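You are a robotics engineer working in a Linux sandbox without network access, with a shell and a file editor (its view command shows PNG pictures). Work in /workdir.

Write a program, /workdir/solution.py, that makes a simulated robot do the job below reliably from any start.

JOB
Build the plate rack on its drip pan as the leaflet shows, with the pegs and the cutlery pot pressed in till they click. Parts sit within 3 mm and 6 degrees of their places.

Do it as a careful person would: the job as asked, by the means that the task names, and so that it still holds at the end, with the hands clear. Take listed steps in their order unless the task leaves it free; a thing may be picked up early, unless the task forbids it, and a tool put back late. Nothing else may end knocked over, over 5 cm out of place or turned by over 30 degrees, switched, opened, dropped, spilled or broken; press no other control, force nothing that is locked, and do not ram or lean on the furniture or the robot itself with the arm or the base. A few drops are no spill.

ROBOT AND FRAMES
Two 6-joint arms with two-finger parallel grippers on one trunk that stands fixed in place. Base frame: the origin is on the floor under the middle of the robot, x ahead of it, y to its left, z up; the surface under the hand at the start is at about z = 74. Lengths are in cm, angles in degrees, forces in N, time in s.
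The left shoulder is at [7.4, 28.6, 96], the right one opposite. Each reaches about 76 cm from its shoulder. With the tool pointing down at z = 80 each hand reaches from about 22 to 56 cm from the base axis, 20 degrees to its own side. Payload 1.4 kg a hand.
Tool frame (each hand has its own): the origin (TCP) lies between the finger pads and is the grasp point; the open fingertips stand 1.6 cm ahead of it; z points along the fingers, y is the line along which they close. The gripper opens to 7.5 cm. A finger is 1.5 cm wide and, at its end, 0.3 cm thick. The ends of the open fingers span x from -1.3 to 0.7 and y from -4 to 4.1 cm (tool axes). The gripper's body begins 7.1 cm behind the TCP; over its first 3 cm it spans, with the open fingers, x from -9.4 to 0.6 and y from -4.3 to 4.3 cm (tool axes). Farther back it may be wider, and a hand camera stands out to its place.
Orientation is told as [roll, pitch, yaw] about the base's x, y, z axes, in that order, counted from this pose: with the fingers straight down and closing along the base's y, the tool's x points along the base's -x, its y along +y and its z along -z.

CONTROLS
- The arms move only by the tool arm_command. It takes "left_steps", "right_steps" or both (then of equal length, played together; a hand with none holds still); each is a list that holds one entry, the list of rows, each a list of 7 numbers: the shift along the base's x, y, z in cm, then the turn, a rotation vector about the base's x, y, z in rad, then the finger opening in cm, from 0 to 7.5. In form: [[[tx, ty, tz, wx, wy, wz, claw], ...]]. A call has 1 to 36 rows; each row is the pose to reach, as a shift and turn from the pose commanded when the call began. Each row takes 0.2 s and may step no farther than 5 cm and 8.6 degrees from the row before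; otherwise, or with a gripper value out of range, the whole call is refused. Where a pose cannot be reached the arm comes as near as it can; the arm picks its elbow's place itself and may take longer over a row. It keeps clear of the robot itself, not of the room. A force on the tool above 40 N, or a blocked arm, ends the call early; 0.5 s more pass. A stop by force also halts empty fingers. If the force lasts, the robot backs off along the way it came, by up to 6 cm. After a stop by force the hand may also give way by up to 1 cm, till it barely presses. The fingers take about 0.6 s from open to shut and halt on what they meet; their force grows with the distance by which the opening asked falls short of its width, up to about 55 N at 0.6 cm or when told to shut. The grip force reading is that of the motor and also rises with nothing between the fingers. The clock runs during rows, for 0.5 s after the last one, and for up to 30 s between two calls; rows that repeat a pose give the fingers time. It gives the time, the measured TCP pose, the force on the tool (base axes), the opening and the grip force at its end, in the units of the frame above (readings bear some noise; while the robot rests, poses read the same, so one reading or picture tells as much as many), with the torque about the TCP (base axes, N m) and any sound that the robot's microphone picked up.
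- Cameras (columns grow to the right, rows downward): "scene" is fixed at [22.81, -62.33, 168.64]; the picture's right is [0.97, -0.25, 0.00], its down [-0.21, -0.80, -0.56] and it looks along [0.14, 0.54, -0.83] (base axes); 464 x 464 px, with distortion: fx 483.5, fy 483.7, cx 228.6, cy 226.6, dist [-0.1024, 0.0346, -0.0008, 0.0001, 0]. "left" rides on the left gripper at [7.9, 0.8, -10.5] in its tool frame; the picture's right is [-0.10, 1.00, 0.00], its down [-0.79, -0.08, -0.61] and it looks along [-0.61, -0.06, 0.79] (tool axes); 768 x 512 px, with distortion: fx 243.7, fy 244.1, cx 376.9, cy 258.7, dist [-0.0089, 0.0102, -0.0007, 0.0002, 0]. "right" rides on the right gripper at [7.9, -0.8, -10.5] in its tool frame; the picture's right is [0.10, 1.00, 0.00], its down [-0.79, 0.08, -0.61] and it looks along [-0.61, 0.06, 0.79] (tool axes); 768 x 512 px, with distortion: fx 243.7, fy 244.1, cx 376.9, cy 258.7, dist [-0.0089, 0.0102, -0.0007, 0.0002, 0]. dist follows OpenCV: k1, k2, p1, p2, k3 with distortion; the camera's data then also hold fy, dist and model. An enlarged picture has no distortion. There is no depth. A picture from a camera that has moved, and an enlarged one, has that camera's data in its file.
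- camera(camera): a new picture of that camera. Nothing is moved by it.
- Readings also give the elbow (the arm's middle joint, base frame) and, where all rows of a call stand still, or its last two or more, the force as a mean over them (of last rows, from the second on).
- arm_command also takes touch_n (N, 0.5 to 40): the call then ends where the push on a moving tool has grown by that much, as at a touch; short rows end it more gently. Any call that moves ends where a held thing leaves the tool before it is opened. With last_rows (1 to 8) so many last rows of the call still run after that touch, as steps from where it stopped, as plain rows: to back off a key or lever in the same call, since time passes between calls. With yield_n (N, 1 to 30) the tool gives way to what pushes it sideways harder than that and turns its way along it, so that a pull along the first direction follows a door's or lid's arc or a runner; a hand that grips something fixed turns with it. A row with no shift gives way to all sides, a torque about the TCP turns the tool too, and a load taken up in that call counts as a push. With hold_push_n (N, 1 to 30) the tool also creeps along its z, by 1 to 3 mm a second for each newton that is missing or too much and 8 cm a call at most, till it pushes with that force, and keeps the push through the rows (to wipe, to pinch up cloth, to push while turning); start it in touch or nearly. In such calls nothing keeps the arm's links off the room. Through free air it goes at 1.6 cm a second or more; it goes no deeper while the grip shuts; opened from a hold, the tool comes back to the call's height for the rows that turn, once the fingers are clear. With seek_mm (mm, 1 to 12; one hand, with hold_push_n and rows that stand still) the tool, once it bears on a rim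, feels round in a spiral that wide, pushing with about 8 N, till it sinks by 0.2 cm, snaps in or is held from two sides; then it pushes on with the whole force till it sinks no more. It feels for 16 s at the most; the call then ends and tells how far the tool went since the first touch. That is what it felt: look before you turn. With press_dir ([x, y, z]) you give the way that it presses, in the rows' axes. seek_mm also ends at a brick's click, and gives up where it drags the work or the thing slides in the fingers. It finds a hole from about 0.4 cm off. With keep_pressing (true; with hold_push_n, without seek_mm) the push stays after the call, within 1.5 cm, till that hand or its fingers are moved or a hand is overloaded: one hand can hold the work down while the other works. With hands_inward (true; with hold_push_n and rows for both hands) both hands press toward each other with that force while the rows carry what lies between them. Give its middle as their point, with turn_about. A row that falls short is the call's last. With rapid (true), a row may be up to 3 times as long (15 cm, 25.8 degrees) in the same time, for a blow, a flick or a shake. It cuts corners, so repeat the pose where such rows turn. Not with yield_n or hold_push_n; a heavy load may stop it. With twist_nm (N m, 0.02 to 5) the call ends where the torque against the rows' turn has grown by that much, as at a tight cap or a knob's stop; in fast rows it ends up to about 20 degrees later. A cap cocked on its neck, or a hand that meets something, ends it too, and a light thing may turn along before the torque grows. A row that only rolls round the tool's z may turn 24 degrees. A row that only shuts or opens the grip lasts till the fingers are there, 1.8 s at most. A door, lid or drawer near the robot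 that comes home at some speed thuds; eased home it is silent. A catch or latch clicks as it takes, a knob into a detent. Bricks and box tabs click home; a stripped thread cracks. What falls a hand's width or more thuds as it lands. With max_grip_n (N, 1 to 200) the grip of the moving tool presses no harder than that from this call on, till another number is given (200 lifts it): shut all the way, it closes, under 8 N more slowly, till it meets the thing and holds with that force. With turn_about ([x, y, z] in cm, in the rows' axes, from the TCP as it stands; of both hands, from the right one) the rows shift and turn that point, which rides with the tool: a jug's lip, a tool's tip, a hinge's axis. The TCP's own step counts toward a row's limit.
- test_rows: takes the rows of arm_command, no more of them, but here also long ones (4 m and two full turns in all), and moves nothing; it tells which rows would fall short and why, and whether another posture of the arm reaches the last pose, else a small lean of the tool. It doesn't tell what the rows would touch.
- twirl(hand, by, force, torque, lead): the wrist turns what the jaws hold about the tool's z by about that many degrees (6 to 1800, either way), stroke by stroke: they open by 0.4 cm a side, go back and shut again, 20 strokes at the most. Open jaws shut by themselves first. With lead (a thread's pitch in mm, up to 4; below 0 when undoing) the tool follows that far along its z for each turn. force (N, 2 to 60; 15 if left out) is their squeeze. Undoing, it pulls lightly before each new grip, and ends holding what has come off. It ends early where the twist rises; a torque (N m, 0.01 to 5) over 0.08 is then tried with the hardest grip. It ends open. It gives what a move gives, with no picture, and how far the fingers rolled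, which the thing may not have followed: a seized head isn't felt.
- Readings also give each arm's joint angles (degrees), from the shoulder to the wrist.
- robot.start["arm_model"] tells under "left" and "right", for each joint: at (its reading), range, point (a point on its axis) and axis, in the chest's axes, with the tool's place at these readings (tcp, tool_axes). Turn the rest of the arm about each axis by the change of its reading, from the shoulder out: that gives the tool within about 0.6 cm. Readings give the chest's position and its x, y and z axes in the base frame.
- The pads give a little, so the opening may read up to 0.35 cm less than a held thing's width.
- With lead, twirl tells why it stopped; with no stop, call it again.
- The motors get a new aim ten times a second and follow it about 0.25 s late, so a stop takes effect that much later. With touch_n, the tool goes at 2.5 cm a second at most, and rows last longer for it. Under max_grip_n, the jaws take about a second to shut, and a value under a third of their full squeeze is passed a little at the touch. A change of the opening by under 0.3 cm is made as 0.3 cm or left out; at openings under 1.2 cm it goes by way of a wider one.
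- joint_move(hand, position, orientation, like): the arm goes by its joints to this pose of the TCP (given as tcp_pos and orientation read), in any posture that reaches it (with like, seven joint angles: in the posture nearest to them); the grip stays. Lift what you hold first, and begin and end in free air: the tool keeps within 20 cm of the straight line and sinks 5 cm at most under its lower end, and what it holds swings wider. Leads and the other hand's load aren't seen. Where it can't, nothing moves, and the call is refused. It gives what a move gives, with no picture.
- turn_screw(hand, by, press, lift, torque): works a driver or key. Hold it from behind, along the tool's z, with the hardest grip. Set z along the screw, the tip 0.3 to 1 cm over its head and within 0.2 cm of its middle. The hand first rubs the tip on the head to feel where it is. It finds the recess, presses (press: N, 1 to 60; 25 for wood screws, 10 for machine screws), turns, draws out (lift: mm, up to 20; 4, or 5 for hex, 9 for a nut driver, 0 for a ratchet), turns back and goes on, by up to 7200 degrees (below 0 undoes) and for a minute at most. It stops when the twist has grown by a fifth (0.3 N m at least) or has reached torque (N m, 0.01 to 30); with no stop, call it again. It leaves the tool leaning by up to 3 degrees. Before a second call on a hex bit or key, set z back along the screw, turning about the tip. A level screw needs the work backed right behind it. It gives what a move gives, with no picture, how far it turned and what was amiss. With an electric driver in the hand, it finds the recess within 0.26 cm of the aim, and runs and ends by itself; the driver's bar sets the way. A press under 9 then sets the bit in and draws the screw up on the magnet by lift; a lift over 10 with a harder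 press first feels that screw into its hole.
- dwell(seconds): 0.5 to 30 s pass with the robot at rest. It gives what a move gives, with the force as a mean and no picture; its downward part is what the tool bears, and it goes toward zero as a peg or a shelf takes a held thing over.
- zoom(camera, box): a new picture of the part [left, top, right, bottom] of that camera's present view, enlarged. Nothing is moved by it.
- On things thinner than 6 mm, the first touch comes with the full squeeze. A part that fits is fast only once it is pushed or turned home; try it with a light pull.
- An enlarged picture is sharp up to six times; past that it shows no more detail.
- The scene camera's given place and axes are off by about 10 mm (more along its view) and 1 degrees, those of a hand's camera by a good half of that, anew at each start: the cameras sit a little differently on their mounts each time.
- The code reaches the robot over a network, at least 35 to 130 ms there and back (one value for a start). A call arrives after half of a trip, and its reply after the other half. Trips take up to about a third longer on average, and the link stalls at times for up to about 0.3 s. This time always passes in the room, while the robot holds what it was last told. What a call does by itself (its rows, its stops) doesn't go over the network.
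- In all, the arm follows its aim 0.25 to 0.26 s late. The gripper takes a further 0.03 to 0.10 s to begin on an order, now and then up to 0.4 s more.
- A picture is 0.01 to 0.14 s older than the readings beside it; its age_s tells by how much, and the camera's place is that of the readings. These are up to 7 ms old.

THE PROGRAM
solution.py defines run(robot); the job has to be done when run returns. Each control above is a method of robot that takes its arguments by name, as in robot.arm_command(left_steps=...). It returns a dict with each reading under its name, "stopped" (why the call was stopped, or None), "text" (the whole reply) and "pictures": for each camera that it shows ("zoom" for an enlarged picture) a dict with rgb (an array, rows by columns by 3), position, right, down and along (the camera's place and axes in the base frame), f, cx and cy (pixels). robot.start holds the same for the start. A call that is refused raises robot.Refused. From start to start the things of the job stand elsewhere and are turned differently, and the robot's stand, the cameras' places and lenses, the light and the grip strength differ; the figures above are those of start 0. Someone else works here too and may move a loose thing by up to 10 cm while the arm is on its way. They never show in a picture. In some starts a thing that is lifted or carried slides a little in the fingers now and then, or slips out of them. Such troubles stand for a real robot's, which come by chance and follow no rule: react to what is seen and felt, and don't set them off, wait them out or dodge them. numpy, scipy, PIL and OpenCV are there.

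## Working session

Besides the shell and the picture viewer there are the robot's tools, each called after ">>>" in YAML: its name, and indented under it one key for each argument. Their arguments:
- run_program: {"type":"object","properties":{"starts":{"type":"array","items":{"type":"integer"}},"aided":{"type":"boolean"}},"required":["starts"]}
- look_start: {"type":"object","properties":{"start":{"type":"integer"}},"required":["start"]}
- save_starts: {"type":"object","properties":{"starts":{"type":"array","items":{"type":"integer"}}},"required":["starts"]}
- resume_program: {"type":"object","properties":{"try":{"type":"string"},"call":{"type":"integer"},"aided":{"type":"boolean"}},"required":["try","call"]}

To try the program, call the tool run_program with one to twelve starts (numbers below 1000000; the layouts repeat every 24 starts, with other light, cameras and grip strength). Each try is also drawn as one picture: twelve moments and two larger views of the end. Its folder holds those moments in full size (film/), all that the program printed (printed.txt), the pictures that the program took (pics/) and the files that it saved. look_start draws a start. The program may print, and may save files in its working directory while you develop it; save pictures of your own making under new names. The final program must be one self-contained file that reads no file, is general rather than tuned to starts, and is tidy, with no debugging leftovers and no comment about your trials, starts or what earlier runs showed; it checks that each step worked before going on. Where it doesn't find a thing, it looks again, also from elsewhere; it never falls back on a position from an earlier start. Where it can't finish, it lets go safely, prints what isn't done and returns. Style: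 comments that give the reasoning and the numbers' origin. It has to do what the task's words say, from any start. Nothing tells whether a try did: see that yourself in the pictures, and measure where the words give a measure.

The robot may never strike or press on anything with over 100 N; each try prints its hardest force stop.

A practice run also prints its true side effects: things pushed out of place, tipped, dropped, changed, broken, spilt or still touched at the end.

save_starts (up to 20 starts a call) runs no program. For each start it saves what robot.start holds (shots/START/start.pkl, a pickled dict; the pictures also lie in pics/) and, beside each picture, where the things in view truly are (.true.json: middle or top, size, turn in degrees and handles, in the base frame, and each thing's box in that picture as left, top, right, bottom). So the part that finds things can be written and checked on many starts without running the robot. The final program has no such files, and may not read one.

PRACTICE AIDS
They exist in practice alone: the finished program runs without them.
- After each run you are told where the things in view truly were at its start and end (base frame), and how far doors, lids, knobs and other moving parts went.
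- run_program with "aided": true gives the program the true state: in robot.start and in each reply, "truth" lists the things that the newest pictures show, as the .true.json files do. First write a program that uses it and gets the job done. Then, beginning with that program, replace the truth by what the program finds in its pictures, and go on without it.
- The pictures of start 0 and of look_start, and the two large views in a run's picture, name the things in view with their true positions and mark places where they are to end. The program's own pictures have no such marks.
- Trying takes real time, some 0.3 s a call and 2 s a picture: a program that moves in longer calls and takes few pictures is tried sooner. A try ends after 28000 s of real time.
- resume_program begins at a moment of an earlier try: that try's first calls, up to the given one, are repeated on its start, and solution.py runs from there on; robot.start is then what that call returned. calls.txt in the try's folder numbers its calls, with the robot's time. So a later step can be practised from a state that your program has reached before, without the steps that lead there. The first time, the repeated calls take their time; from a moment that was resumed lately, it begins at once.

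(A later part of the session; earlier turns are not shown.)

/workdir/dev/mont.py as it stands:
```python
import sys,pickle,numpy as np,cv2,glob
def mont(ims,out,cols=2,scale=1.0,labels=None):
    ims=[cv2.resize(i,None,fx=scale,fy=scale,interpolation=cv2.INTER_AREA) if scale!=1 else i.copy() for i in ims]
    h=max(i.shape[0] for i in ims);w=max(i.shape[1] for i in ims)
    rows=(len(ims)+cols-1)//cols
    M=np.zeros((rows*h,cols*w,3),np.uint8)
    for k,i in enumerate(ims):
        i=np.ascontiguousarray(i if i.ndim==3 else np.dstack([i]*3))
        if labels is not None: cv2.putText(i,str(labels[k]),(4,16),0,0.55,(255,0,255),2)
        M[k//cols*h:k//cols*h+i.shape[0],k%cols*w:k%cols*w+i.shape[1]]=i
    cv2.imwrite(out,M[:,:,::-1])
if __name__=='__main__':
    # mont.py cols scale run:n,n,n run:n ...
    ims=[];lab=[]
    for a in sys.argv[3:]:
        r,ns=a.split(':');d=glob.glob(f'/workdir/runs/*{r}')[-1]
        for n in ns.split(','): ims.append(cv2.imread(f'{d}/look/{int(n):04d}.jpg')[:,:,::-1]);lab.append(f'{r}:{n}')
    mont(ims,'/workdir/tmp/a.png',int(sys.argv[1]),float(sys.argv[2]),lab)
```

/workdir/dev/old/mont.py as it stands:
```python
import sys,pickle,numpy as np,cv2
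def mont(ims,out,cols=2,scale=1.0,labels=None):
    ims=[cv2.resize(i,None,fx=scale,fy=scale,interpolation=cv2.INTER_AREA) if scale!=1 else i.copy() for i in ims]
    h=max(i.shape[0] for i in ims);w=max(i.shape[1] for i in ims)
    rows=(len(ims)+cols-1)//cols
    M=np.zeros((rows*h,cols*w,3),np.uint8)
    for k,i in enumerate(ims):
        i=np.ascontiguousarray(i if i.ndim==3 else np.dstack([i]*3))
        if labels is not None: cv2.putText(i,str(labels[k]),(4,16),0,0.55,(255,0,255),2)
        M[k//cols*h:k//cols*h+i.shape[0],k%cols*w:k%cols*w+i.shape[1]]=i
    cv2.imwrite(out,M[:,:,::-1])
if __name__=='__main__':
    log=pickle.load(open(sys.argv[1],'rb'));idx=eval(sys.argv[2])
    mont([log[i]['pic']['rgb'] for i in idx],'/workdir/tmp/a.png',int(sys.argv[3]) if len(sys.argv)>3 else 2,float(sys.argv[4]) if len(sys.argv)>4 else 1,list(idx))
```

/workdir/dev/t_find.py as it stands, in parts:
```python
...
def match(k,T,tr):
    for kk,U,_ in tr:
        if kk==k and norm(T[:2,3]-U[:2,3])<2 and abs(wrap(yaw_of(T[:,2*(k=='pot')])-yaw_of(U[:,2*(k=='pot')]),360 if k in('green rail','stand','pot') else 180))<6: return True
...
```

```bash
cd /workdir; grep -n "^\[\|find\|STOP\|FORCED\|SWAP" runs/027_start117/log.txt | grep -v "choose\|post_wit\|fetch" | cut -c1-170 | head -120
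```

```text
1:[0] t0 survey
23:  find pan True [50.1 15.7 74. ]z[0. 0. 1.] yaw 91 cpu 9
24:  find stand True [ 47.  -15.9  74. ]z[0. 0. 1.] yaw -94 cpu 15
25:  find green rail True [50.3 64.4 74.6]z[0.03 0.03 1.  ] yaw -157 cpu 8
26:  find plain rail True [46.5 47.3 75. ]z[ 0.01 -0.08  1.  ] yaw 178 cpu 10
27:  find plain rail True [46.9 52.7 74.9]z[ 0.01 -0.01  1.  ] yaw 178 cpu 10
28:  find foot True [42.4 36.7 74.7]z[0.   0.01 1.  ] yaw 178 cpu 14
29:  find foot True [41.9 42.1 74.8]z[ 0.01 -0.03  1.  ] yaw -2 cpu 16
30:  find pot True [ 48.3 -36.1  77. ]z[-0.45  0.89  0.1 ] yaw 119 cpu 4
31:  find stand True [ 47.1 -15.   74. ]z[ 0. -0.  1.] yaw -94 cpu 16
32:  find pan True [50.1 16.1 74. ]z[0. 0. 1.] yaw 91 cpu 7
33:  find green rail True [49.7 64.5 74.7]z[0.03 0.03 1.  ] yaw -157 cpu 9
34:  find plain rail True [46.1 47.3 75. ]z[ 0.01 -0.07  1.  ] yaw 178 cpu 12
35:  find plain rail True [46.4 52.7 75. ]z[ 0.01 -0.01  1.  ] yaw 178 cpu 12
36:  find foot True [42.  36.9 74.7]z[ 0.   -0.01  1.  ] yaw 178 cpu 14
37:  find foot True [41.7 42.1 74.6]z[ 0.   -0.03  1.  ] yaw -2 cpu 19
38:  find pot True [ 48.2 -36.   77. ]z[-0.45  0.89  0.1 ] yaw 119 cpu 5
39:[41] t53 secure_pot
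43:[41] t53 pick left foot [0.  0.  2.2]z[-0.17  0.   -0.98]
49:[48] t91 fit left foot foot
67:[62] t107 pick left foot [0.  0.  2.2]z[ 0.17 -0.   -0.98]
74:[70] t117 fit right foot foot
75:  [72] FORCED DROP row 5
76:[72] t117 recover the left arm stopped: forced drop in row 5
77:[72] t117 lose foot
78:[74] t124 survey
96:  find foot True [45.8 30.9 75.3]z[ 0. -0.  1.] yaw 178 cpu 14
100:[107] t170 pick left foot [8.  0.  2.2]z[-0.17  0.   -0.98]
107:[116] t197 fit right foot foot
133:[140] t224 overlook right foot
136:[143] t235 overlook left foot
139:[146] t245 recover the right foot is not seated
143:[147] t247 pick left foot [-4.   0.   2.2]z[ 0.17 -0.   -0.98]
150:[155] t257 fit right foot foot
193:[188] t292 pick left plain rail [0.  0.  2.2]z[-0.34  0.   -0.94]
200:[196] t304 fit back rail plain rail
221:[213] t327 pick left plain rail [0.  0.  2.2]z[-0.17  0.   -0.98]
228:[221] t338 fit middle rail plain rail
249:[238] t360 pick left green rail [3.  0.  2.2]z[-0.34  0.   -0.94]
255:[246] t377 pass_over green rail [ 38.   4. 102.]z[ 0.52 -0.74 -0.42] [-5.   0.9  0.9]z[-0.17 -0.98 -0.  ]
261:[257] t401 pass_over green rail [ 31.  -4. 100.]z[ 0.    0.64 -0.77] [0.  0.  2.2]z[ 0.17  0.   -0.98]
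269:[269] t424 fit front rail green rail
294:[290] t449 pick left long peg [0.  0.  7.5]z[ 0.27  0.47 -0.84]
301:[298] t466 fit long peg in hole 1 of the back rail long peg
322:  [318] STOP/SOUND None ['heard: snap']
331:[321] t498 pick left long peg [0.  0.  7.5]z[ 0.46  0.55 -0.69]
339:[331] t520 fit long peg in hole 2 of the back rail long peg
364:  [355] STOP/SOUND None ['heard: snap']
373:[358] t558 pick left long peg [0.  0.  7.5]z[ 0.36  0.62 -0.69]
379:[366] t576 fit long peg in hole 3 of the back rail long peg
403:  [389] STOP/SOUND None ['heard: snap']
412:[392] t614 pick right long peg [0.  0.  7.5]z[-0.12  0.71 -0.69]
418:[400] t631 fit long peg in hole 4 of the back rail long peg
460:  [438] STOP/SOUND None ['heard: snap']
469:[441] t681 pick left long peg [0.  0.  7.5]z[ 0.51  0.6  -0.62]
476:[450] t699 fit long peg in hole 1 of the middle rail long peg
500:  [473] STOP/SOUND None ['heard: snap']
509:[476] t740 pick right long peg [0.  0.  7.5]z[-0.27  0.74 -0.62]
516:[485] t756 fit long peg in hole 2 of the middle rail long peg
536:  [504] STOP/SOUND None ['heard: snap']
545:[507] t790 pick right long peg [0.  0.  7.5]z[-0.12  0.71 -0.69]
552:[516] t805 fit long peg in hole 3 of the middle rail long peg
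587:[546] t839 recover the plain rail did not show where expected
588:[548] t844 survey
608:[581] t895 fit long peg in hole 3 of the middle rail long peg
640:  [612] STOP/SOUND None ['heard: snap']
650:[616] t946 pick right long peg [0.  0.  7.5]z[-0.22  0.6  -0.77]
658:[626] t961 fit long peg in hole 4 of the middle rail long peg
949:[891] t1273 pick left short peg [0.  0.  5.9]z[ 0.27  0.32 -0.91]
957:[901] t1291 fit short peg in hole 1 of the front rail short peg
981:  [924] STOP/SOUND None ['heard: snap']
990:[927] t1326 pick left short peg [0.  0.  5.9]z[ 0.35  0.42 -0.84]
997:[936] t1342 fit short peg in hole 2 of the front rail short peg
998:  [938] FORCED DROP row 8
999:[938] t1342 recover the left arm stopped: forced drop in row 8
1000:[938] t1342 lose short peg
1001:[940] t1349 survey
1019:  find short peg False [ 47.2 -12.8  76.1]z[0. 0. 1.]  cpu 6
1023:[972] t1393 pick right short peg [0.  0.  5.9]z[-0.22  0.6  -0.77]
1030:[980] t1409 fit short peg in hole 2 of the front rail short peg
1056:  [1005] STOP/SOUND None ['heard: snap']
1062:[1008] t1447 survey
1080:  find short peg False [ 47.2 -12.8  76.1]z[ 0.02 -0.04  1.  ]  cpu 5
1081:[1042] t1500 survey
1099:  find short peg True [45.9 10.3 75.8]z[ 0.07  0.97 -0.25] yaw -85 cpu 7
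1102:[1075] t1554 recover no hand can bring a short peg to its place
1103:[1075] t1554 lose short peg
1104:[1075] t1554 survey
1122:  find short peg True [47.1 25.1 75.9]z[ 0.04 -1.   -0.01] yaw 91 cpu 6
1125:[1107] t1609 recover no hand can bring a short peg to its place
1126:[1107] t1609 lose short peg
1127:[1107] t1609 survey
1145:  find short peg False [ 47.2 -12.8  76.1]z[ 0.04 -0.05  1.  ]  cpu 5
1146:[1140] t1664 survey
1164:  find short peg True [46.1 10.2 75.8]z[ 0.09  0.96 -0.26] yaw -93 cpu 7
1167:[1173] t1716 recover no hand can bring a short peg to its place
1168:[1173] t1716 lose short peg
1169:[1173] t1716 survey
1187:  find short peg False [ 47.2 -12.8  76.1]z[-0.    0.02  1.  ]  cpu 5
1188:[1205] t1773 survey
1206:  find short peg False [ 47.3 -12.8  76.1]z[ 0.02 -0.03  1.  ]  cpu 6
1207:[1238] t1826 survey
1225:  find short peg True [57.5 34.9 74.5]z[-1.    0.04  0.04] yaw -178 cpu 7
1229:[1271] t1880 pick left short peg [-1.3  0.   3. ]z[ 0.97 -0.   -0.26]
1232:[1274] t1893 recover the short peg did not show where expected
1233:[1274] t1893 lose short peg
1234:[1275] t1896 survey
1252:  find short peg False [ 47.2 -12.8  76.1]z[0. 0. 1.]  cpu 7
1253:[1307] t1942 survey
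1271:  find short peg False [ 47.3 -12.8  76.1]z[-0. -0.  1.]  cpu 6
1272:[1340] t1999 survey
1290:  find short peg True [48.6 24.2 76. ]z[ 0.22 -0.97 -0.11] yaw 93 cpu 8
1293:[1373] t2053 recover no hand can bring a short peg to its place
1294:[1373] t2053 lose short peg
1295:[1373] t2053 survey
1313:  find short peg True [46.9 22.2 76.4]z[-0.11  0.98  0.18] yaw 97 cpu 8
1316:[1405] t2112 recover no hand can bring a short peg to its place
1317:[1405] t2112 lose short peg
1318:[1405] t2112 survey
1336:  find short peg True [ 31.  -21.2  73.9]z[-0.01 -1.    0.02] yaw -92 cpu 7
```

```bash
cd /workdir; sed -n 550,700p runs/027_start117/log.txt | cut -c1-190
```

```text
   pick -> None inhand [-0.    0.08  0.07  0.28 -0.24  0.07] w 1.15 
   fetch -> long peg  
[516] t805 fit long peg in hole 3 of the middle rail long peg
  [518] look r RK+73/63:0.09 gr+76/74:0.03 pl+78/74:0.02 pl+81/79:0.03 fo+78/78:0.04 pa+58/67:0.06 lo*+68/59:0.03
[518] t810 post_witness long peg in hole 3 of the middle rail long peg
   post_witness -> left [41.6 21.1 86.4]z[ 0.58 -0.5  -0.64] 
  [520] look l RK+76/74:0.13 gr+88/88:0.06 pl+76/77:0.02 pl+78/65:0.03 fo+54/54:0.03 st+68/66:0.09 lo*+66/59:0.00
  [522] look r RK+81/80:0.04 gr+83/83:0.02 pl+80/81:0.01 pl+84/80:0.01 fo+66/66:0.00 pa+79/89:0.04 lo*+70/63:0.01
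  [523] look l RK+76/74:0.04 gr+87/87:0.02 pl+75/76:0.03 pl+78/64:0.03 fo+59/59:0.03 st+67/64:0.04 lo*+60/46:0.01
  [524] steer [ 0.02 -0.03  0.31] -> [-0.04 -0.08 -0.1 ] F [-2.  -2.6 -0.4] play -0.09
  [525] look r RK+80/78:0.03 gr+83/83:0.01 pl+80/78:0.01 pl+83/78:0.01 fo+68/68:0.01 pa+72/88:0.02 lo*+70/63:0.01
  [526] look l RK+76/74:0.04 gr+87/87:0.02 pl+75/75:0.03 pl+78/65:0.04 fo+56/56:0.03 st+67/64:0.04 lo*+64/53:0.02
  [527] steer [-0.05 -0.1  -0.1 ] -> [ 0.02 -0.04 -0.01] F [-3.9 -3.7 -0.4] play -0.14
  [528] look r RK+80/78:0.03 gr+84/83:0.02 pl+80/80:0.01 pl+83/79:0.00 fo+70/70:0.01 pa+73/89:0.01 lo*+69/65:0.01
  [529] look l RK+76/75:0.05 gr+87/87:0.03 pl+75/76:0.04 pl+78/66:0.04 fo+55/55:0.04 st+67/65:0.05 lo*+65/53:0.03
   line_up -> None [[0.02, -0.03, 1.62]] tilt 0.1 F [-3.9 -3.7 -0.4] 
  [530] steer* [ 0.01 -0.04  0.92] -> [0.02 0.01 0.27] F [0.8 0.5 4.8] play -0.14
  [531] steer* [0.02 0.01 0.6 ] -> [0.19 0.16 0.58] F [0.2 0.3 6.8] play -0.08
  [532] look r RK+80/76:0.11 gr+85/83:0.02 pl+81/75:0.01 pl+82/73:0.01 fo+59/59:0.01 pa+77/89:0.01 lo*+61/46:0.10
  [533] look l RK+75/74:0.07 gr+87/87:0.05 pl+74/72:0.06 pl+78/67:0.06 fo+54/54:0.05 st+67/65:0.06 lo*+68/60:0.22
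   lower -> True [[0.08, 0.09, 1.08]] tilt 1.1 F [0.2 0.3 6.8] 
  [534] push 7 miss [ 0.11  0.08  0.    0.17 -0.26  0.16] F [0.1 0.6 9.8]
  [535] look r RK+79/75:0.02 gr+83/83:0.02 pl+80/74:0.01 pl+82/73:0.01 fo+57/57:0.01 pa+67/88:0.00 lo*+70/62:0.07
  [536] look l RK+67/65:0.05 gr+86/86:0.06 pl+72/69:0.04 pl+77/65:0.07 fo+48/48:0.04 st+67/64:0.06 lo*+64/59:0.16
  [537] steer* [ 0.05  0.08 -0.  ] -> [-0.08  0.02 -0.3 ] F [-1.7 -2.9 -0.9] play -0.07
  [537] push 0 miss [-0.08  0.02 -0.3  -0.3   0.47  0.25] F [-1.7 -2.9 -0.9]
   press -> False [[-0.15, -0.03, 0.73]] tilt 0.6 F [-1.7 -2.9 -0.9] 
  [538] steer [ 0.    0.   -0.92] -> [ 0.04  0.05 -0.48] F [-0.7 -1.5 -2.2] play -0.05
   back_off -> None [[-0.12, 0.01, 1.17]] tilt 0.7 F [-0.7 -1.5 -2.2] 
  [539] look r RK+59/59:0.20 gr+84/84:0.05 pl+73/65:0.22 pl+83/74:0.05 fo+62/62:0.02 pa+66/89:0.03 lo*+63/40:0.05
  [540] look l RK+42/42:0.12 gr+87/87:0.09 pl+74/64:0.27! pl+77/66:0.08 fo+51/51:0.04 st+67/64:0.07 lo*+68/61:0.08
  [541] steer [-0.    0.04 -1.01] -> [-0.08  0.08 -0.24] F [ 1.1  0.3 -3.3] play 0.03
  [542] look r RK+56/53:0.05 gr+84/83:0.02 pl+53/39:0.59 pl+80/73:0.03 fo+67/67:0.01 pa+75/87:0.00 lo*+54/30:0.01
  [543] look l RK+41/39:0.03 gr+86/87:0.02 pl-49/7:0.21! pl+68/55:0.04 fo+53/45:0.10 st+49/45:0.07 lo*+59/43:0.03
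  [544] steer [-0.42 -0.47 -0.4 ] -> [-0.19 -0.25  0.05] F [-4.6 -4.2 -0.8] play 0.14
  [545] look r RK+52/54:0.14 gr+84/82:0.03 pl-20/13:0.08 pl+74/76:0.04 fo+59/59:0.00 pa+78/86:0.01 lo*+56/35:0.03
  [546] look r RK+55/56:0.04 gr+80/83:0.02 pl-26/25:0.06 pl+73/73:0.02 fo+63/63:0.02 pa+62/73:0.02 lo*+52/29:0.01
[546] t839 recover the plain rail did not show where expected
[548] t844 survey
  [551] look l RK-40/27:0.55 st+65/58:0.12
  [553] look l RK-39/26:0.79 st+66/57:0.31 po-24/20:0.08
  [555] look l RK+43/36:0.19 gr+73/66:0.24 pl-49/8:0.23! pl+72/61:0.21 fo+50/50:0.13 pa+53/55:0.05 st+66/57:0.27 po+34/32:0.13
  [557] look l RK+42/35:0.16 gr+77/74:0.13 pl-17/9:0.04 pl+71/65:0.19 fo+58/58:0.06 fo+71/71:0.20 pa+42/44:0.02 st+72/72:0.10
  [559] look l RK+46/34:0.08 gr+77/71:0.13 pl-44/9:0.24! pl+70/70:0.14 fo+55/55:0.03 fo+44/44:0.03 pa+59/65:0.10 st+67/58:0.03
  [561] look l RK-42/26:0.11 st+70/70:0.09
  [563] look l 
  [565] look l RK-35/12:0.23
  [567] look r RK+56/42:0.13 gr+81/75:0.08 pl+62/64:0.19 fo+64/64:0.10 fo+56/56:0.08 pa+62/74:0.09 st+69/63:0.19 po-29/26:0.10 lo*+76/72:0.04
  [569] look r RK+51/41:0.19 gr+81/77:0.06 pl+64/65:0.20! pl+73/68:0.10 fo+54/47:0.05 fo+48/48:0.02 pa+61/70:0.10 st+66/62:0.06 po-21/7:0.05 lo*+78/71:0.04
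  [571] look r RK+62/54:0.17 gr+80/78:0.04 pl+73/69:0.09 pl+76/69:0.09 fo+57/56:0.05 fo+57/57:0.02 pa+63/69:0.06 st+71/65:0.05 lo*+74/70:0.03
  [573] look r RK+59/44:0.09 pl+78/70:0.08 pl+76/74:0.09 fo+57/52:0.06 pa+57/56:0.04 st+70/64:0.03 po-28/24:0.10 lo*+77/71:0.02
  [575] look r RK+66/53:0.23 gr+83/79:0.04 pl+82/81:0.04 pl+73/75:0.06 fo+56/50:0.04 pa+70/76:0.08 st+67/61:0.04 po+55/40:0.05 lo*+81/76:0.02
  [577] look r RK-50/31:0.18 st+67/61:0.09 po+48/51:0.11 lo*+81/76:0.01
  [579] look r po+59/54:0.40 lo*+74/68:0.01
  [581] look r st+70/68:0.11 po+46/21:0.02 lo*+77/70:0.01
   survey -> ..  cpu 7
[581] t895 fetch long peg in hole 3 of the middle rail
   fetch -> long peg  
[581] t895 fit long peg in hole 3 of the middle rail long peg
  [583] look r RK+48/38:0.09 gr+80/73:0.10 pl+71/66:0.16 pl+71/69:0.04 fo+59/59:0.04 pa-32/34:0.10 lo*+64/56:0.01
[583] t902 post_witness long peg in hole 3 of the middle rail long peg
   post_witness -> left [40.2 17.3 86.9]z[ 0.71 -0.26 -0.65] 
  [585] look l RK+47/36:0.10 gr+83/85:0.08 pl+73/69:0.15 pl+66/61:0.17 fo+53/53:0.05 st-37/22:0.02 lo*+56/52:0.05
  [587] look r RK+63/47:0.06 gr+83/79:0.06 pl+76/74:0.05 pl+73/64:0.08 fo+61/61:0.03 pa-20/20:0.06 lo*+69/61:0.01
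  [588] look l RK+64/60:0.07 gr+83/85:0.04 pl+77/72:0.03 pl+68/60:0.06 fo+51/56:0.03 st-43/28:0.02 lo*+65/57:0.04
  [589] steer [ 0.01 -0.03  0.3 ] -> [-0.01  0.01 -0.01] F [-2.6 -2.7  0.1] play 0.14
  [590] look r RK+65/51:0.05 gr+78/77:0.06 pl+77/75:0.03 pl+75/64:0.05 fo+66/66:0.02 pa-22/22:0.05 lo*+67/58:0.01
  [591] look l RK+66/61:0.05 gr+83/85:0.03 pl+76/73:0.02 pl+67/60:0.04 fo+52/55:0.02 st-47/31:0.02 lo*+60/49:0.02
   line_up -> None [[-0.02, 0.02, 1.61]] tilt 0.1 F [-2.6 -2.7  0.1] 
  [592] steer* [-0.03  0.03  0.9 ] -> [ 0.09 -0.    0.15] F [-1.9 -2.1  1.3] play 0.14
  [593] steer* [ 0.09 -0.    0.48] -> [0.16 0.05 0.36] F [-0.4 -0.1  3.5] play -0.08
  [594] steer* [0.16 0.05 0.69] -> [0.15 0.06 0.47] F [-1.2 -1.4  4.8] play -0.08
  [595] look r RK+47/40:0.16 gr+74/83:0.07 pl+56/64:0.22 pl+73/64:0.12 fo+63/63:0.02 pa-21/19:0.04 lo*+65/49:0.00
  [596] look l RK+53/56:0.06 gr+84/86:0.02 pl+61/65:0.05 pl+70/62:0.06 fo+48/52:0.03 st+62/58:0.02 lo*+62/55:0.02
   lower -> True [[-0.05, -0.01, 0.66]] tilt 0.5 F [-1.2 -1.4  4.8] 
  [597] push 7 miss [-0.    0.02 -0.01  0.16 -0.02 -0.04] F [-3.2 -1.7  7.3]
  [598] look r RK+62/55:0.05 gr+74/83:0.07 pl+70/65:0.03 pl+75/64:0.07 fo+68/68:0.01 pa-26/23:0.03 lo*+69/56:0.00
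  [599] look l RK+63/61:0.05 gr+84/86:0.02 pl+70/68:0.03 pl+70/63:0.05 fo+50/54:0.03 st+63/60:0.01 lo*+57/50:0.02
  [600] push 13 miss [-0.04 -0.   -0.21 -0.29  0.26  0.03] F [-2.8 -2.9 14. ]
  [601] look r RK+65/55:0.21 gr+74/83:0.06 pl+73/66:0.01 pl+75/64:0.06 fo+67/67:0.02 pa-23/24:0.01 lo*+65/51:0.01
  [602] look l RK+66/63:0.05 gr+85/86:0.03 pl+72/67:0.04 pl+71/64:0.05 fo+52/54:0.04 st+67/65:0.02 lo*+59/53:0.02
  [603] push 18 miss [-0.04 -0.09 -0.38 -0.57  0.2  -0.18] F [-1.3  1.3 19.7]
  [604] look r RK+66/55:0.46 gr+76/83:0.07 pl+73/64:0.02 pl+76/67:0.08 fo+66/66:0.01 pa-26/24:0.02 lo*+64/53:0.01
  [605] look l RK+65/61:0.06 gr+85/85:0.04 pl+69/63:0.05 pl+71/64:0.05 fo+48/52:0.05 st+62/66:0.02 lo*+61/53:0.02
  [606] push 22 miss [ 0.11 -0.07 -0.21 -0.3  -0.1  -0.27] F [-0.4  1.4 23.2]
  [607] look r RK+62/52:0.35 gr+76/84:0.06 pl+73/63:0.06 pl+75/65:0.10 fo+66/66:0.02 pa-24/24:0.04 lo*+68/57:0.01
  [608] look l RK+63/59:0.06 gr+85/85:0.04 pl+67/55:0.05 pl+70/64:0.05 fo+51/55:0.06 st+65/66:0.03 lo*+59/49:0.02
  [609] push 26 miss [ 0.04 -0.08 -0.62 -0.76 -0.06 -0.1 ] F [ 0.6  1.6 23.1]
  [610] look r RK+59/52:0.86 gr+77/85:0.10 pl+72/63:0.06 pl+76/66:0.15 fo+64/64:0.01 pa-14/7:0.03 lo*+70/63:0.01
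  [611] look l RK+60/57:0.06 gr+85/86:0.04 pl+66/53:0.05 pl+71/64:0.05 fo+55/56:0.06 st+71/70:0.03 lo*+63/56:0.04
  [612] STOP/SOUND None ['heard: snap']
  [612] push 30 miss [ 0.11 -0.05 -0.78 -0.97  0.01 -0.28] F [-0.5  2.3 28.6]
  [613] steer* [ 0.08 -0.13 -0.66] -> [0.11 0.15 0.29] F [-2.7 -1.7  4.3] play 0.14
  [613] push 0 miss [ 0.11  0.15  0.29  0.45 -0.43  0.59] F [-2.7 -1.7  4.3]
   press -> True [[0.18, 0.22, 0.29]] tilt 0.6 F [-2.7 -1.7  4.3] 
  [614] steer* [0. 0. 0.] -> [ 0.08  0.05 -0.04] F [-3.9 -3.  -0.5] play 0.11
   fit -> None [[0.27, 0.25, 0.25]] tilt 0.6 F  cpu 10
[616] t946 fetch long peg in hole 4 of the middle rail
[616] t946 choose long peg in hole 4 of the middle rail
   choose -> (right long peg [0.  0.  7.5]z[-0.22  0.6  -0.77])  
[616] t946 pick right long peg [0.  0.  7.5]z[-0.22  0.6  -0.77]
  [619] look r RK+56/49:0.13 pl-39/0:0.38 pl+77/68:0.07 fo+51/64:0.06 pa+70/74:0.09 st+67/62:0.15 lo+73/47:0.02
  [621] look r RK+63/68:0.20 pl+85/85:0.07 fo+63/63:0.05 pa+65/71:0.01 st+70/65:0.07 lo+84/84:0.03
  [622] steer [-0.25  0.02  0.15] -> [0.12 0.05 0.14] F [-4.2 -0.6  1.1] play 0.14
  [623] steer [0.12 0.05 0.14] -> [-0.03  0.   -0.02] F [1.6 0.3 1. ] play 0.09
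  [626] look r RK+67/74:0.11 pl+86/86:0.06 fo+63/63:0.01 pa+65/73:0.03 st+73/67:0.01 lo*+81/75:0.03
   pick -> None inhand [ 0.03 -0.02  0.    0.15 -0.32 -0.02] w 1.15 
   fetch -> long peg  
[626] t961 fit long peg in hole 4 of the middle rail long peg
  [628] look r RK+51/41:0.10 gr+80/69:0.12 pl+40/33:0.08 pl+73/72:0.18 fo+71/71:0.10 pa+58/61:0.07 lo*+72/65:0.03
[628] t965 post_witness long peg in hole 4 of the middle rail long peg
   post_witness -> left [42.8 15.4 87.4]z[ 0.59 -0.48 -0.65] 
  [630] look l RK+38/37:0.14 gr+78/70:0.20 pl-12/15:0.04 pl+64/57:0.20 fo+44/49:0.04 st+69/70:0.04 lo*+51/55:0.11
  [632] look r RK+49/45:0.14 gr+79/71:0.10 pl+44/39:0.65 pl+76/71:0.12 fo+64/64:0.01 pa+74/79:0.04 lo*+69/63:0.03
  [633] look l RK+37/37:0.05 gr+78/69:0.06 pl-13/11:0.04 pl+64/62:0.07 fo+45/47:0.06 st+69/70:0.03 lo*+64/50:0.03
  [634] steer [0.38 0.58 0.18] -> [-0.07  0.01 -0.33] F [ 3.7  4.2 -0.1] play 0.14
  [635] look r RK+60/56:0.14 gr+78/71:0.08 pl+43/39:0.05 pl+78/75:0.09 fo+52/57:0.07 fo+65/65:0.01 pa+68/76:0.05 lo*+72/63:0.01
  [636] look l RK+39/42:0.05 gr+80/72:0.03 pl-14/13:0.06 pl+67/69:0.06 fo+46/47:0.06 st+70/71:0.04 lo*+60/44:0.01
  [637] steer [-0.01 -0.06 -0.32] -> [ 0.03  0.01 -0.16] F [ 0.6 -0.6 -0.6] play -0.14
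  [638] look r RK+63/58:0.05 gr+81/73:0.06 pl+44/39:0.04 pl+79/78:0.06 fo+56/56:0.05 fo+65/65:0.01 pa+65/73:0.03 lo*+70/63:0.01
  [639] look l RK+38/39:0.05 gr+81/72:0.02 pl-14/13:0.06 pl+67/67:0.06 fo+47/45:0.07 st+68/70:0.04 lo*+59/43:0.01
   line_up -> None [[0.03, -0.08, 1.53]] tilt 0.3 F [ 0.6 -0.6 -0.6] 
  [640] steer* [ 0.04 -0.03  0.83] -> [ 0.01 -0.07  0.12] F [3.7 2.  0.5] play -0.00
  [641] steer* [ 0.01 -0.07  0.45] -> [-0.02 -0.12  0.15] F [-0.7  0.5  0. ] play -0.05
  [642] steer* [-0.02 -0.12  0.48] -> [ 0.09 -0.06  0.4 ] F [0.1 0.3 0.7] play -0.13
  [643] steer* [ 0.09 -0.06  0.73] -> [ 0.11 -0.05  0.45] F [2.1 2.6 4.4] play -0.13
  [644] look r RK+57/55:0.19 gr+82/75:0.05 pl-42/32:0.13 pl+79/73:0.04 fo+52/49:0.02 fo+70/70:0.01 pa+59/70:0.03 lo*+68/46:0.02
  [645] look r RK+57/55:0.12 gr+84/78:0.03 pl+45/40:0.14 pl+79/72:0.08 fo+54/51:0.02 fo+70/70:0.02 pa+64/71:0.05 st+75/75:0.12 lo*+69/55:0.01
  [646] look l RK+39/41:0.07 gr+81/72:0.03 pl-14/8:0.10 pl+67/66:0.07 fo+43/40:0.08 st+68/69:0.06 lo*+65/55:0.04
   lower -> True [[0.14, -0.03, 0.39]] tilt 0.5 F [2.1 2.6 4.4] 
  [647] push 7 miss [-0.03 -0.09 -0.02 -0.13 -0.39  0.14] F [-0.4  0.3  5.3]
  [648] look r RK+60/56:0.08 gr+82/75:0.04 pl+43/36:0.07 pl+79/73:0.07 fo+51/49:0.01 fo+67/67:0.02 pa+60/70:0.03 lo*+64/44:0.01
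  [649] look l RK+40/44:0.05 gr+82/73:0.03 pl-16/10:0.05 pl+68/68:0.06 fo+47/49:0.08 st+68/70:0.06 lo*+64/54:0.03
  [650] push 13 miss [-0.1  -0.16 -0.15 -0.15 -0.07  0.08] F [-0.5 -1.  10.1]
  [651] look r RK+61/56:0.24 gr+82/75:0.03 pl+43/37:0.06 pl+79/74:0.05 fo+50/47:0.01 fo+67/67:0.02 pa+61/70:0.03 lo*+64/45:0.01
  [652] look l RK+39/43:0.05 gr+82/73:0.03 pl-21/6:0.13! pl+68/67:0.05 fo+47/45:0.07 st+69/69:0.06 lo*+63/54:0.03
  [653] push 18 miss [-0.06 -0.21 -0.11 -0.22 -0.21 -0.11] F [ 0.9  1.8 16.9]
  [654] look r RK+62/57:0.25 gr+83/75:0.04 pl+44/38:0.06 pl+79/74:0.05 fo+51/50:0.01 fo+67/67:0.01 pa+61/70:0.03 lo*+66/46:0.01
  [655] look l RK+40/42:0.05 gr+82/73:0.03 pl-14/4:0.05 pl+69/67:0.05 fo+48/47:0.07 st+68/69:0.06 lo*+66/58:0.04
  [656] push 22 miss [-0.09 -0.23 -0.25 -0.57  0.14 -0.11] F [ 0.6  0.6 19.5]
  [657] look r RK+61/58:0.46 gr+83/75:0.06 pl+44/38:0.05 pl+79/72:0.04 fo+53/50:0.01 fo+67/67:0.01 pa+59/70:0.04 lo*+66/46:0.02
  [658] look l RK+39/41:0.05 gr+82/73:0.03 pl-14/11:0.06 pl+70/69:0.05 fo+48/50:0.07 st+70/70:0.05 lo*+70/61:0.03
  [659] push 26 miss [-0.02 -0.16 -0.22 -0.51 -0.04 -0.16] F [-1.5  0.2 22.9]
  [660] look r RK+63/59:0.43 gr+83/75:0.05 pl+45/39:0.06 pl+80/75:0.03 fo+54/50:0.01 fo+71/71:0.01 pa+61/71:0.04 lo*+67/47:0.02
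  [661] look l RK+40/42:0.05 gr+82/73:0.03 pl-11/7:0.01 pl+70/69:0.04 fo+48/53:0.07 st+69/70:0.05 lo*+67/58:0.03
  [662] push 30 miss [-0.17 -0.17 -0.46 -0.32  0.01 -0.  ] F [ 1.7  2.2 26.2]
  [663] look r RK+63/59:0.72 gr+83/75:0.08 pl+45/41:0.06 pl+79/75:0.03 fo+52/53:0.02 fo+68/68:0.00 pa+60/70:0.04 lo*+66/48:0.02
  [664] look l RK+39/41:0.04 gr+82/74:0.03 pl-11/4:0.02 pl+70/68:0.04 fo+46/49:0.06 st+68/69:0.05 lo*+65/56:0.03
  [665] push 34 miss [-0.07 -0.15 -0.15 -0.26 -0.25  0.05] F [ 1.3  1.1 34.2]
  [666] look r RK+61/59:0.44 gr+83/75:0.05 pl+45/40:0.05 pl+78/73:0.02 fo+52/52:0.02 fo+68/68:0.00 pa+60/69:0.04 lo*+66/48:0.03
  [667] look l RK+39/40:0.04 gr+82/73:0.03 pl-11/5:0.02 pl+71/68:0.03 fo+49/54:0.06 st+69/69:0.05 lo*+65/59:0.02
```

```bash
cd /workdir; cat > tmp/backoffs.py <<'E'
import glob,re
for f in sorted(glob.glob('runs/02[3-7]*/log.txt')):
    L=open(f).read().split('\n');kind='';cur=[]
    for i,l in enumerate(L):
        m=re.match(r'\[(\d+)\] t\d+ fit (.*)',l)
        if m: kind=m.group(2);n=m.group(1);cur=[]
        m=re.match(r'   (lower|press|back_off) -> (\w+) \[\[(.*?)\]\] tilt (\S+) F (.*)',l)
        if m and ' in hole' in kind: cur.append(f"{m.group(1)[0]}{m.group(2)[0]} {m.group(3).split(', ')[2]}")
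        if re.match(r'   fit ->|\[\d+\] t\d+ recover',l):
            if any(c.startswith(('b','pF')) for c in cur): print(f[5:-8],n,kind.split(' in ')[0],'|',' '.join(cur)[:150],'REC' if 'recover' in l else '')
            cur=[]
E
python tmp/backoffs.py; grep -c "fit .* in hole" runs/02[3-7]*/log.txt | awk -F: '{s+=$2} END{print s}'
```

```text
023_start27 243 long peg | lT 1.02 pF 1.13 bN 1.67 lT 0.75 pT 0.0 
023_start27 437 long peg | lF 1.17 bN 1.82 lT 0.48 pT 0.02 
023_start27 592 short peg | lT 0.42 pF 0.48 pF 0.35 pF -0.03 pF -0.54 pF -0.12 pF -0.38 pF 0.04 pF -0.0 pF -0.05 pF -0.06 pF 0.04 
023_start29 210 long peg | lF 1.15 bN 1.51 lT 0.47 pT -0.02 
023_start30 314 long peg | lF 1.18 bN 1.48 lT 1.07 pT -0.03 
023_start31 313 long peg | lF 1.15 bN 1.56 lT 0.42 pT 0.0 
023_start31 548 short peg | lF 1.16 bN 1.49 lT 0.44 pT 0.05 
023_start32 415 long peg | lF 1.15 bN 1.62 lT 0.61 pT 0.1 
023_start32 590 short peg | lF 1.12 bN 1.87 lT 1.07 pF 0.51 pF 0.43 pF 0.41 pF 0.36 pF 0.36 pF 0.31 pF 0.31 pF 0.27 pF 0.32 pF 0.33 
023_start33 281 long peg | lF 1.11 bN 1.53 lF 1.12 bN 1.84 lT 1.05 pT -0.02 
023_start50 624 short peg | lF 1.12 bN 1.55 lT 1.05 pF 1.01 bN 1.6 lF 1.16 bN 1.64 lF 1.16 bN 1.6 lF 1.15 bN 1.56 lT 0.56 pT -0.04 
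024_start73 474 long peg | lF 1.15 bN 1.85 lT 0.59 pT 0.09 
024_start74 531 short peg | lF 1.13 bN 1.61 lT 0.49 pT 0.03 
024_start76 290 long peg | lF 1.16 bN 1.41 lF 1.15 bN 1.68 lF 1.16 bN 1.69 lF 1.17 bN 1.65 lF 1.19 bN 1.63 lT 0.59 pT 0.03 
024_start81 488 long peg | lF 1.16 bN 1.73 lT 0.6 pT -0.01 
024_start82 333 long peg | lF 1.16 bN 1.74 lT 0.48 pT -0.04 
025_start12 308 long peg | lF 1.14 bN 1.34 lT 0.47 pT -0.0 
025_start14 182 long peg | lF 1.13 bN 1.68 lF 1.15 bN 1.84 lT 0.52 pT -0.02 
025_start15 440 long peg | lT 1.01 pF 1.12 bN 1.63 lT 1.05 pF 1.09 bN 1.56 lT 1.06 pF 1.27 bN 1.64 lF 1.15 bN 1.54 lT 1.08 pF 1.15 bN 1.62 lT 0.64 pT 0.06 
025_start15 796 pot | lF 1.17 bN 1.81 lT 0.08 pT 0.09 
025_start16 381 long peg | lF 1.15 bN 1.78 lT 0.44 pT 0.03 
025_start17 395 long peg | lT 1.08 pF 1.17 bN 1.58 lT 0.5 pT 0.08 
025_start17 525 short peg | lT 0.43 pF 0.14 pF 0.15 
025_start18 288 long peg | lF 1.16 bN 1.96 lT 0.51 pT 0.09 
025_start18 561 short peg | lT 0.5 pF -0.25 pF 0.26 pF 0.24 pF -0.25 
025_start20 383 long peg | lF 1.13 bN 1.53 lT 0.44 pT 0.04 
025_start20 475 long peg | lF 1.15 bN 1.33 lT 0.8 pT 0.13 
025_start21 355 long peg | lT 1.07 pF 0.83 bN 1.33 lT 0.77 pT 0.04 
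026_start100 345 long peg | lF 1.16 bN 1.36 lT 0.54 pT 0.05 
026_start102 395 long peg | lF 1.18 bN 1.72 lT 0.52 pT -0.0 
026_start102 551 short peg | lF 1.1 bN 1.53 lT 0.51 pT 0.05 
026_start105 461 long peg | lF 1.1 bN 1.82 lT 0.52 pT 0.11 
026_start106 248 long peg | lF 1.17 bN 1.73 lT 0.48 pT -0.02 
026_start107 303 long peg | lF 1.13 bN 1.38 lT 0.52 pT 0.11 
026_start107 444 long peg | lT 1.01 pF 1.01 bN 1.52 lT 0.79 pT 0.04 
026_start107 548 short peg | lF 1.12 bN 1.58 lT 0.53 pT 0.09 
026_start107 591 short peg | lF 1.14 bN 1.51 lT 0.51 pT 0.05 
026_start108 236 long peg | lF 1.16 bN 1.48 lF 1.13 bN 1.72 lF 1.15 bN 1.48 lF 1.13 bN 1.46 lF 1.15 bN 1.52 lT 0.89 pT 0.16 
026_start108 352 long peg | lF 1.17 bN 1.67 lT 0.53 pT -0.03 
026_start108 522 long peg | lF 1.18 bN 1.53 lT 0.76 pT 0.01 
026_start109 644 pot | lF 1.22 bN 1.46 lT 0.1 pT 0.03 
026_start111 445 long peg | lF 1.14 bN 1.48 lF 1.14 bN 1.42 lT 1.05 pF 1.1 bN 1.57 lT 0.87 pT 0.04 
026_start111 544 long peg | lT 0.47 pF 0.39 pF 0.31 pF 0.25 pF 0.18 pF 0.17 pF 0.18 pF 0.15 pF 0.2 pF 0.19 pF 0.18 pF 0.16 
027_start116 481 long peg | lF 1.14 bN 1.53 lT 0.79 pT 0.05 
027_start117 400 long peg | lF 1.15 bN 1.38 lT 0.86 pT 0.16 
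027_start117 516 long peg | lT 1.08 pF 0.73 bN 1.17 REC
027_start117 626 long peg | lT 0.39 pF 1.0 pF 0.91 pF 0.93 pF 0.96 pF 0.88 pF 0.9 pF 0.86 pF 0.84 pF 1.07 pF 0.72 pF 1.05 
027_start118 373 long peg | lF 1.18 bN 1.55 lT 0.44 pT -0.04 
027_start118 843 pot | lF 1.2 bN 1.48 lT 0.12 pT 0.08 
027_start121 282 long peg | lT 1.05 pF 1.05 bN 1.41 lT 0.59 pT -0.03 
027_start121 376 long peg | lF 1.13 bN 1.69 lT 0.44 pT 0.02 
027_start121 444 long peg | lF 1.15 bN 1.34 lT 0.52 pT 0.0 
643
```

```bash
cd /workdir; python dev/mont.py 2 0.9 027_start113:43,48; grep -n "^\[\|find\|STOP\|FORCED\|SWAP" runs/027_start113/log.txt | grep -v "choose\|post_wit\|fetch" | cut -c1-170 | sed -n 27,120p
```

```text
81:[72] t124 survey
100:  find foot True [40.2 31.  74.6]z[ 0.   -0.01  1.  ] yaw 1 cpu 15
104:[107] t172 pick left foot [0.  0.  2.2]z[ 0.17 -0.   -0.98]
111:[116] t198 fit right foot foot
131:[132] t218 pick left plain rail [0.  0.  2.2]z[ 0.17  0.   -0.98]
138:[140] t229 fit back rail plain rail
139:  [142] FORCED DROP row 7
140:[142] t229 recover the left arm stopped: forced drop in row 7
141:[142] t229 lose plain rail
142:[144] t236 survey
161:  find plain rail True [46.5 27.7 75.7]z[ 0.57  0.81 -0.16] yaw 145 cpu 13
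165:[178] t282 pick left plain rail [-3.   0.   2.2]z[ 0.17  0.   -0.98]
171:[185] t304 fit back rail plain rail
172:  [187] FORCED DROP row 4
173:[187] t304 recover the left arm stopped: forced drop in row 4
174:[187] t304 lose plain rail
175:[189] t310 survey
195:  find plain rail True [41.7 36.4 75.7]z[0.23 0.59 0.77] yaw 159 cpu 13
199:[225] t358 pick left plain rail [-5.   0.9  1.5]z[-0.17 -0.98 -0.  ]
204:  [232] STOP/SOUND stopped in row 2 (left hand): the force on the tool passed its limit at 41 N (the readings are from after the stop); the commanded pose is now the 
205:[232] t385 recover the left arm stopped: stopped in row 2 (left hand): the force on the tool passed its limit at 41 N (the readings are from after the stop); the comm
209:[233] t386 pick left plain rail [-5.   0.9  1.5]z[-0.57 -0.82 -0.  ]
212:[236] t391 recover the plain rail did not show where expected
213:[236] t391 lose plain rail
214:[237] t394 survey
232:[272] t442 lose plain rail
234:  find plain rail True [41.6 36.3 74.9]z[-0.   -0.02  1.  ] yaw 157 cpu 10
235:  find plain rail True [49.6 25.9 75.8]z[ 0.49  0.82 -0.31] yaw 149 cpu 10
239:[272] t442 pick left plain rail [-6.   0.   2.2]z[-0.17  0.   -0.98]
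246:[281] t473 fit back rail plain rail
270:[306] t500 overlook right plain rail
278:[309] t511 pick left plain rail [5.  0.9 1.5]z[-0.57 -0.82 -0.  ]
286:[320] t531 pass_over plain rail [ 31.   4. 100.]z[ 0.52 -0.74 -0.42] [-3.   0.   2.2]z[ 0.34  0.   -0.94]
290:[325] t542 recover the plain rail did not show where expected
291:[325] t542 set_down plain rail
307:[340] t564 pick left plain rail [5.  0.9 0.9]z[-0.17 -0.98 -0.  ]
311:[347] t579 recover the plain rail did not show where expected
312:[347] t579 lose plain rail
313:[349] t582 survey
333:  find plain rail True [49.1 23.9 76. ]z[0.45 0.83 0.32] yaw 152 cpu 13
337:[385] t630 pick left plain rail [5.  0.9 0.9]z[-0.17 -0.98 -0.  ]
339:  SWAPPED plain rail [44.9 26.3 75.8]z[0.45 0.83 0.32]
340:[387] t648 recover the plain rail lies otherwise than it seemed
344:[388] t651 pick left plain rail [5.  0.9 0.9]z[-0.17 -0.98 -0.  ]
353:[399] t664 pass_over plain rail [ 31.   4. 100.]z[ 0.52 -0.74 -0.42] [-3.   0.   2.2]z[ 0.34 -0.   -0.94]
357:[404] t675 recover the plain rail did not show where expected
358:[404] t675 set_down plain rail
367:  [414] STOP/SOUND stopped in row 3 (left hand): the force on the tool passed its limit at 40 N (the readings are from after the stop); the commanded pose is now the 
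368:[414] t690 recover the left arm stopped: stopped in row 3 (left hand): the force on the tool passed its limit at 40 N (the readings are from after the stop); the comm
369:[415] t692 set_down plain rail
383:[428] t707 pick left plain rail [-5.   0.9  0.9]z[-0.17 -0.98 -0.  ]
389:[436] t720 recover the plain rail did not show where expected
390:[436] t720 lose plain rail
391:[437] t723 survey
411:  find plain rail True [47.7 25.7 76.4]z[ 0.41  0.81 -0.42] yaw 153 cpu 15
415:[473] t773 pick left plain rail [-5.   0.9  0.9]z[-0.17 -0.98 -0.  ]
420:[479] t797 recover the plain rail did not show where expected
421:[479] t797 lose plain rail
```

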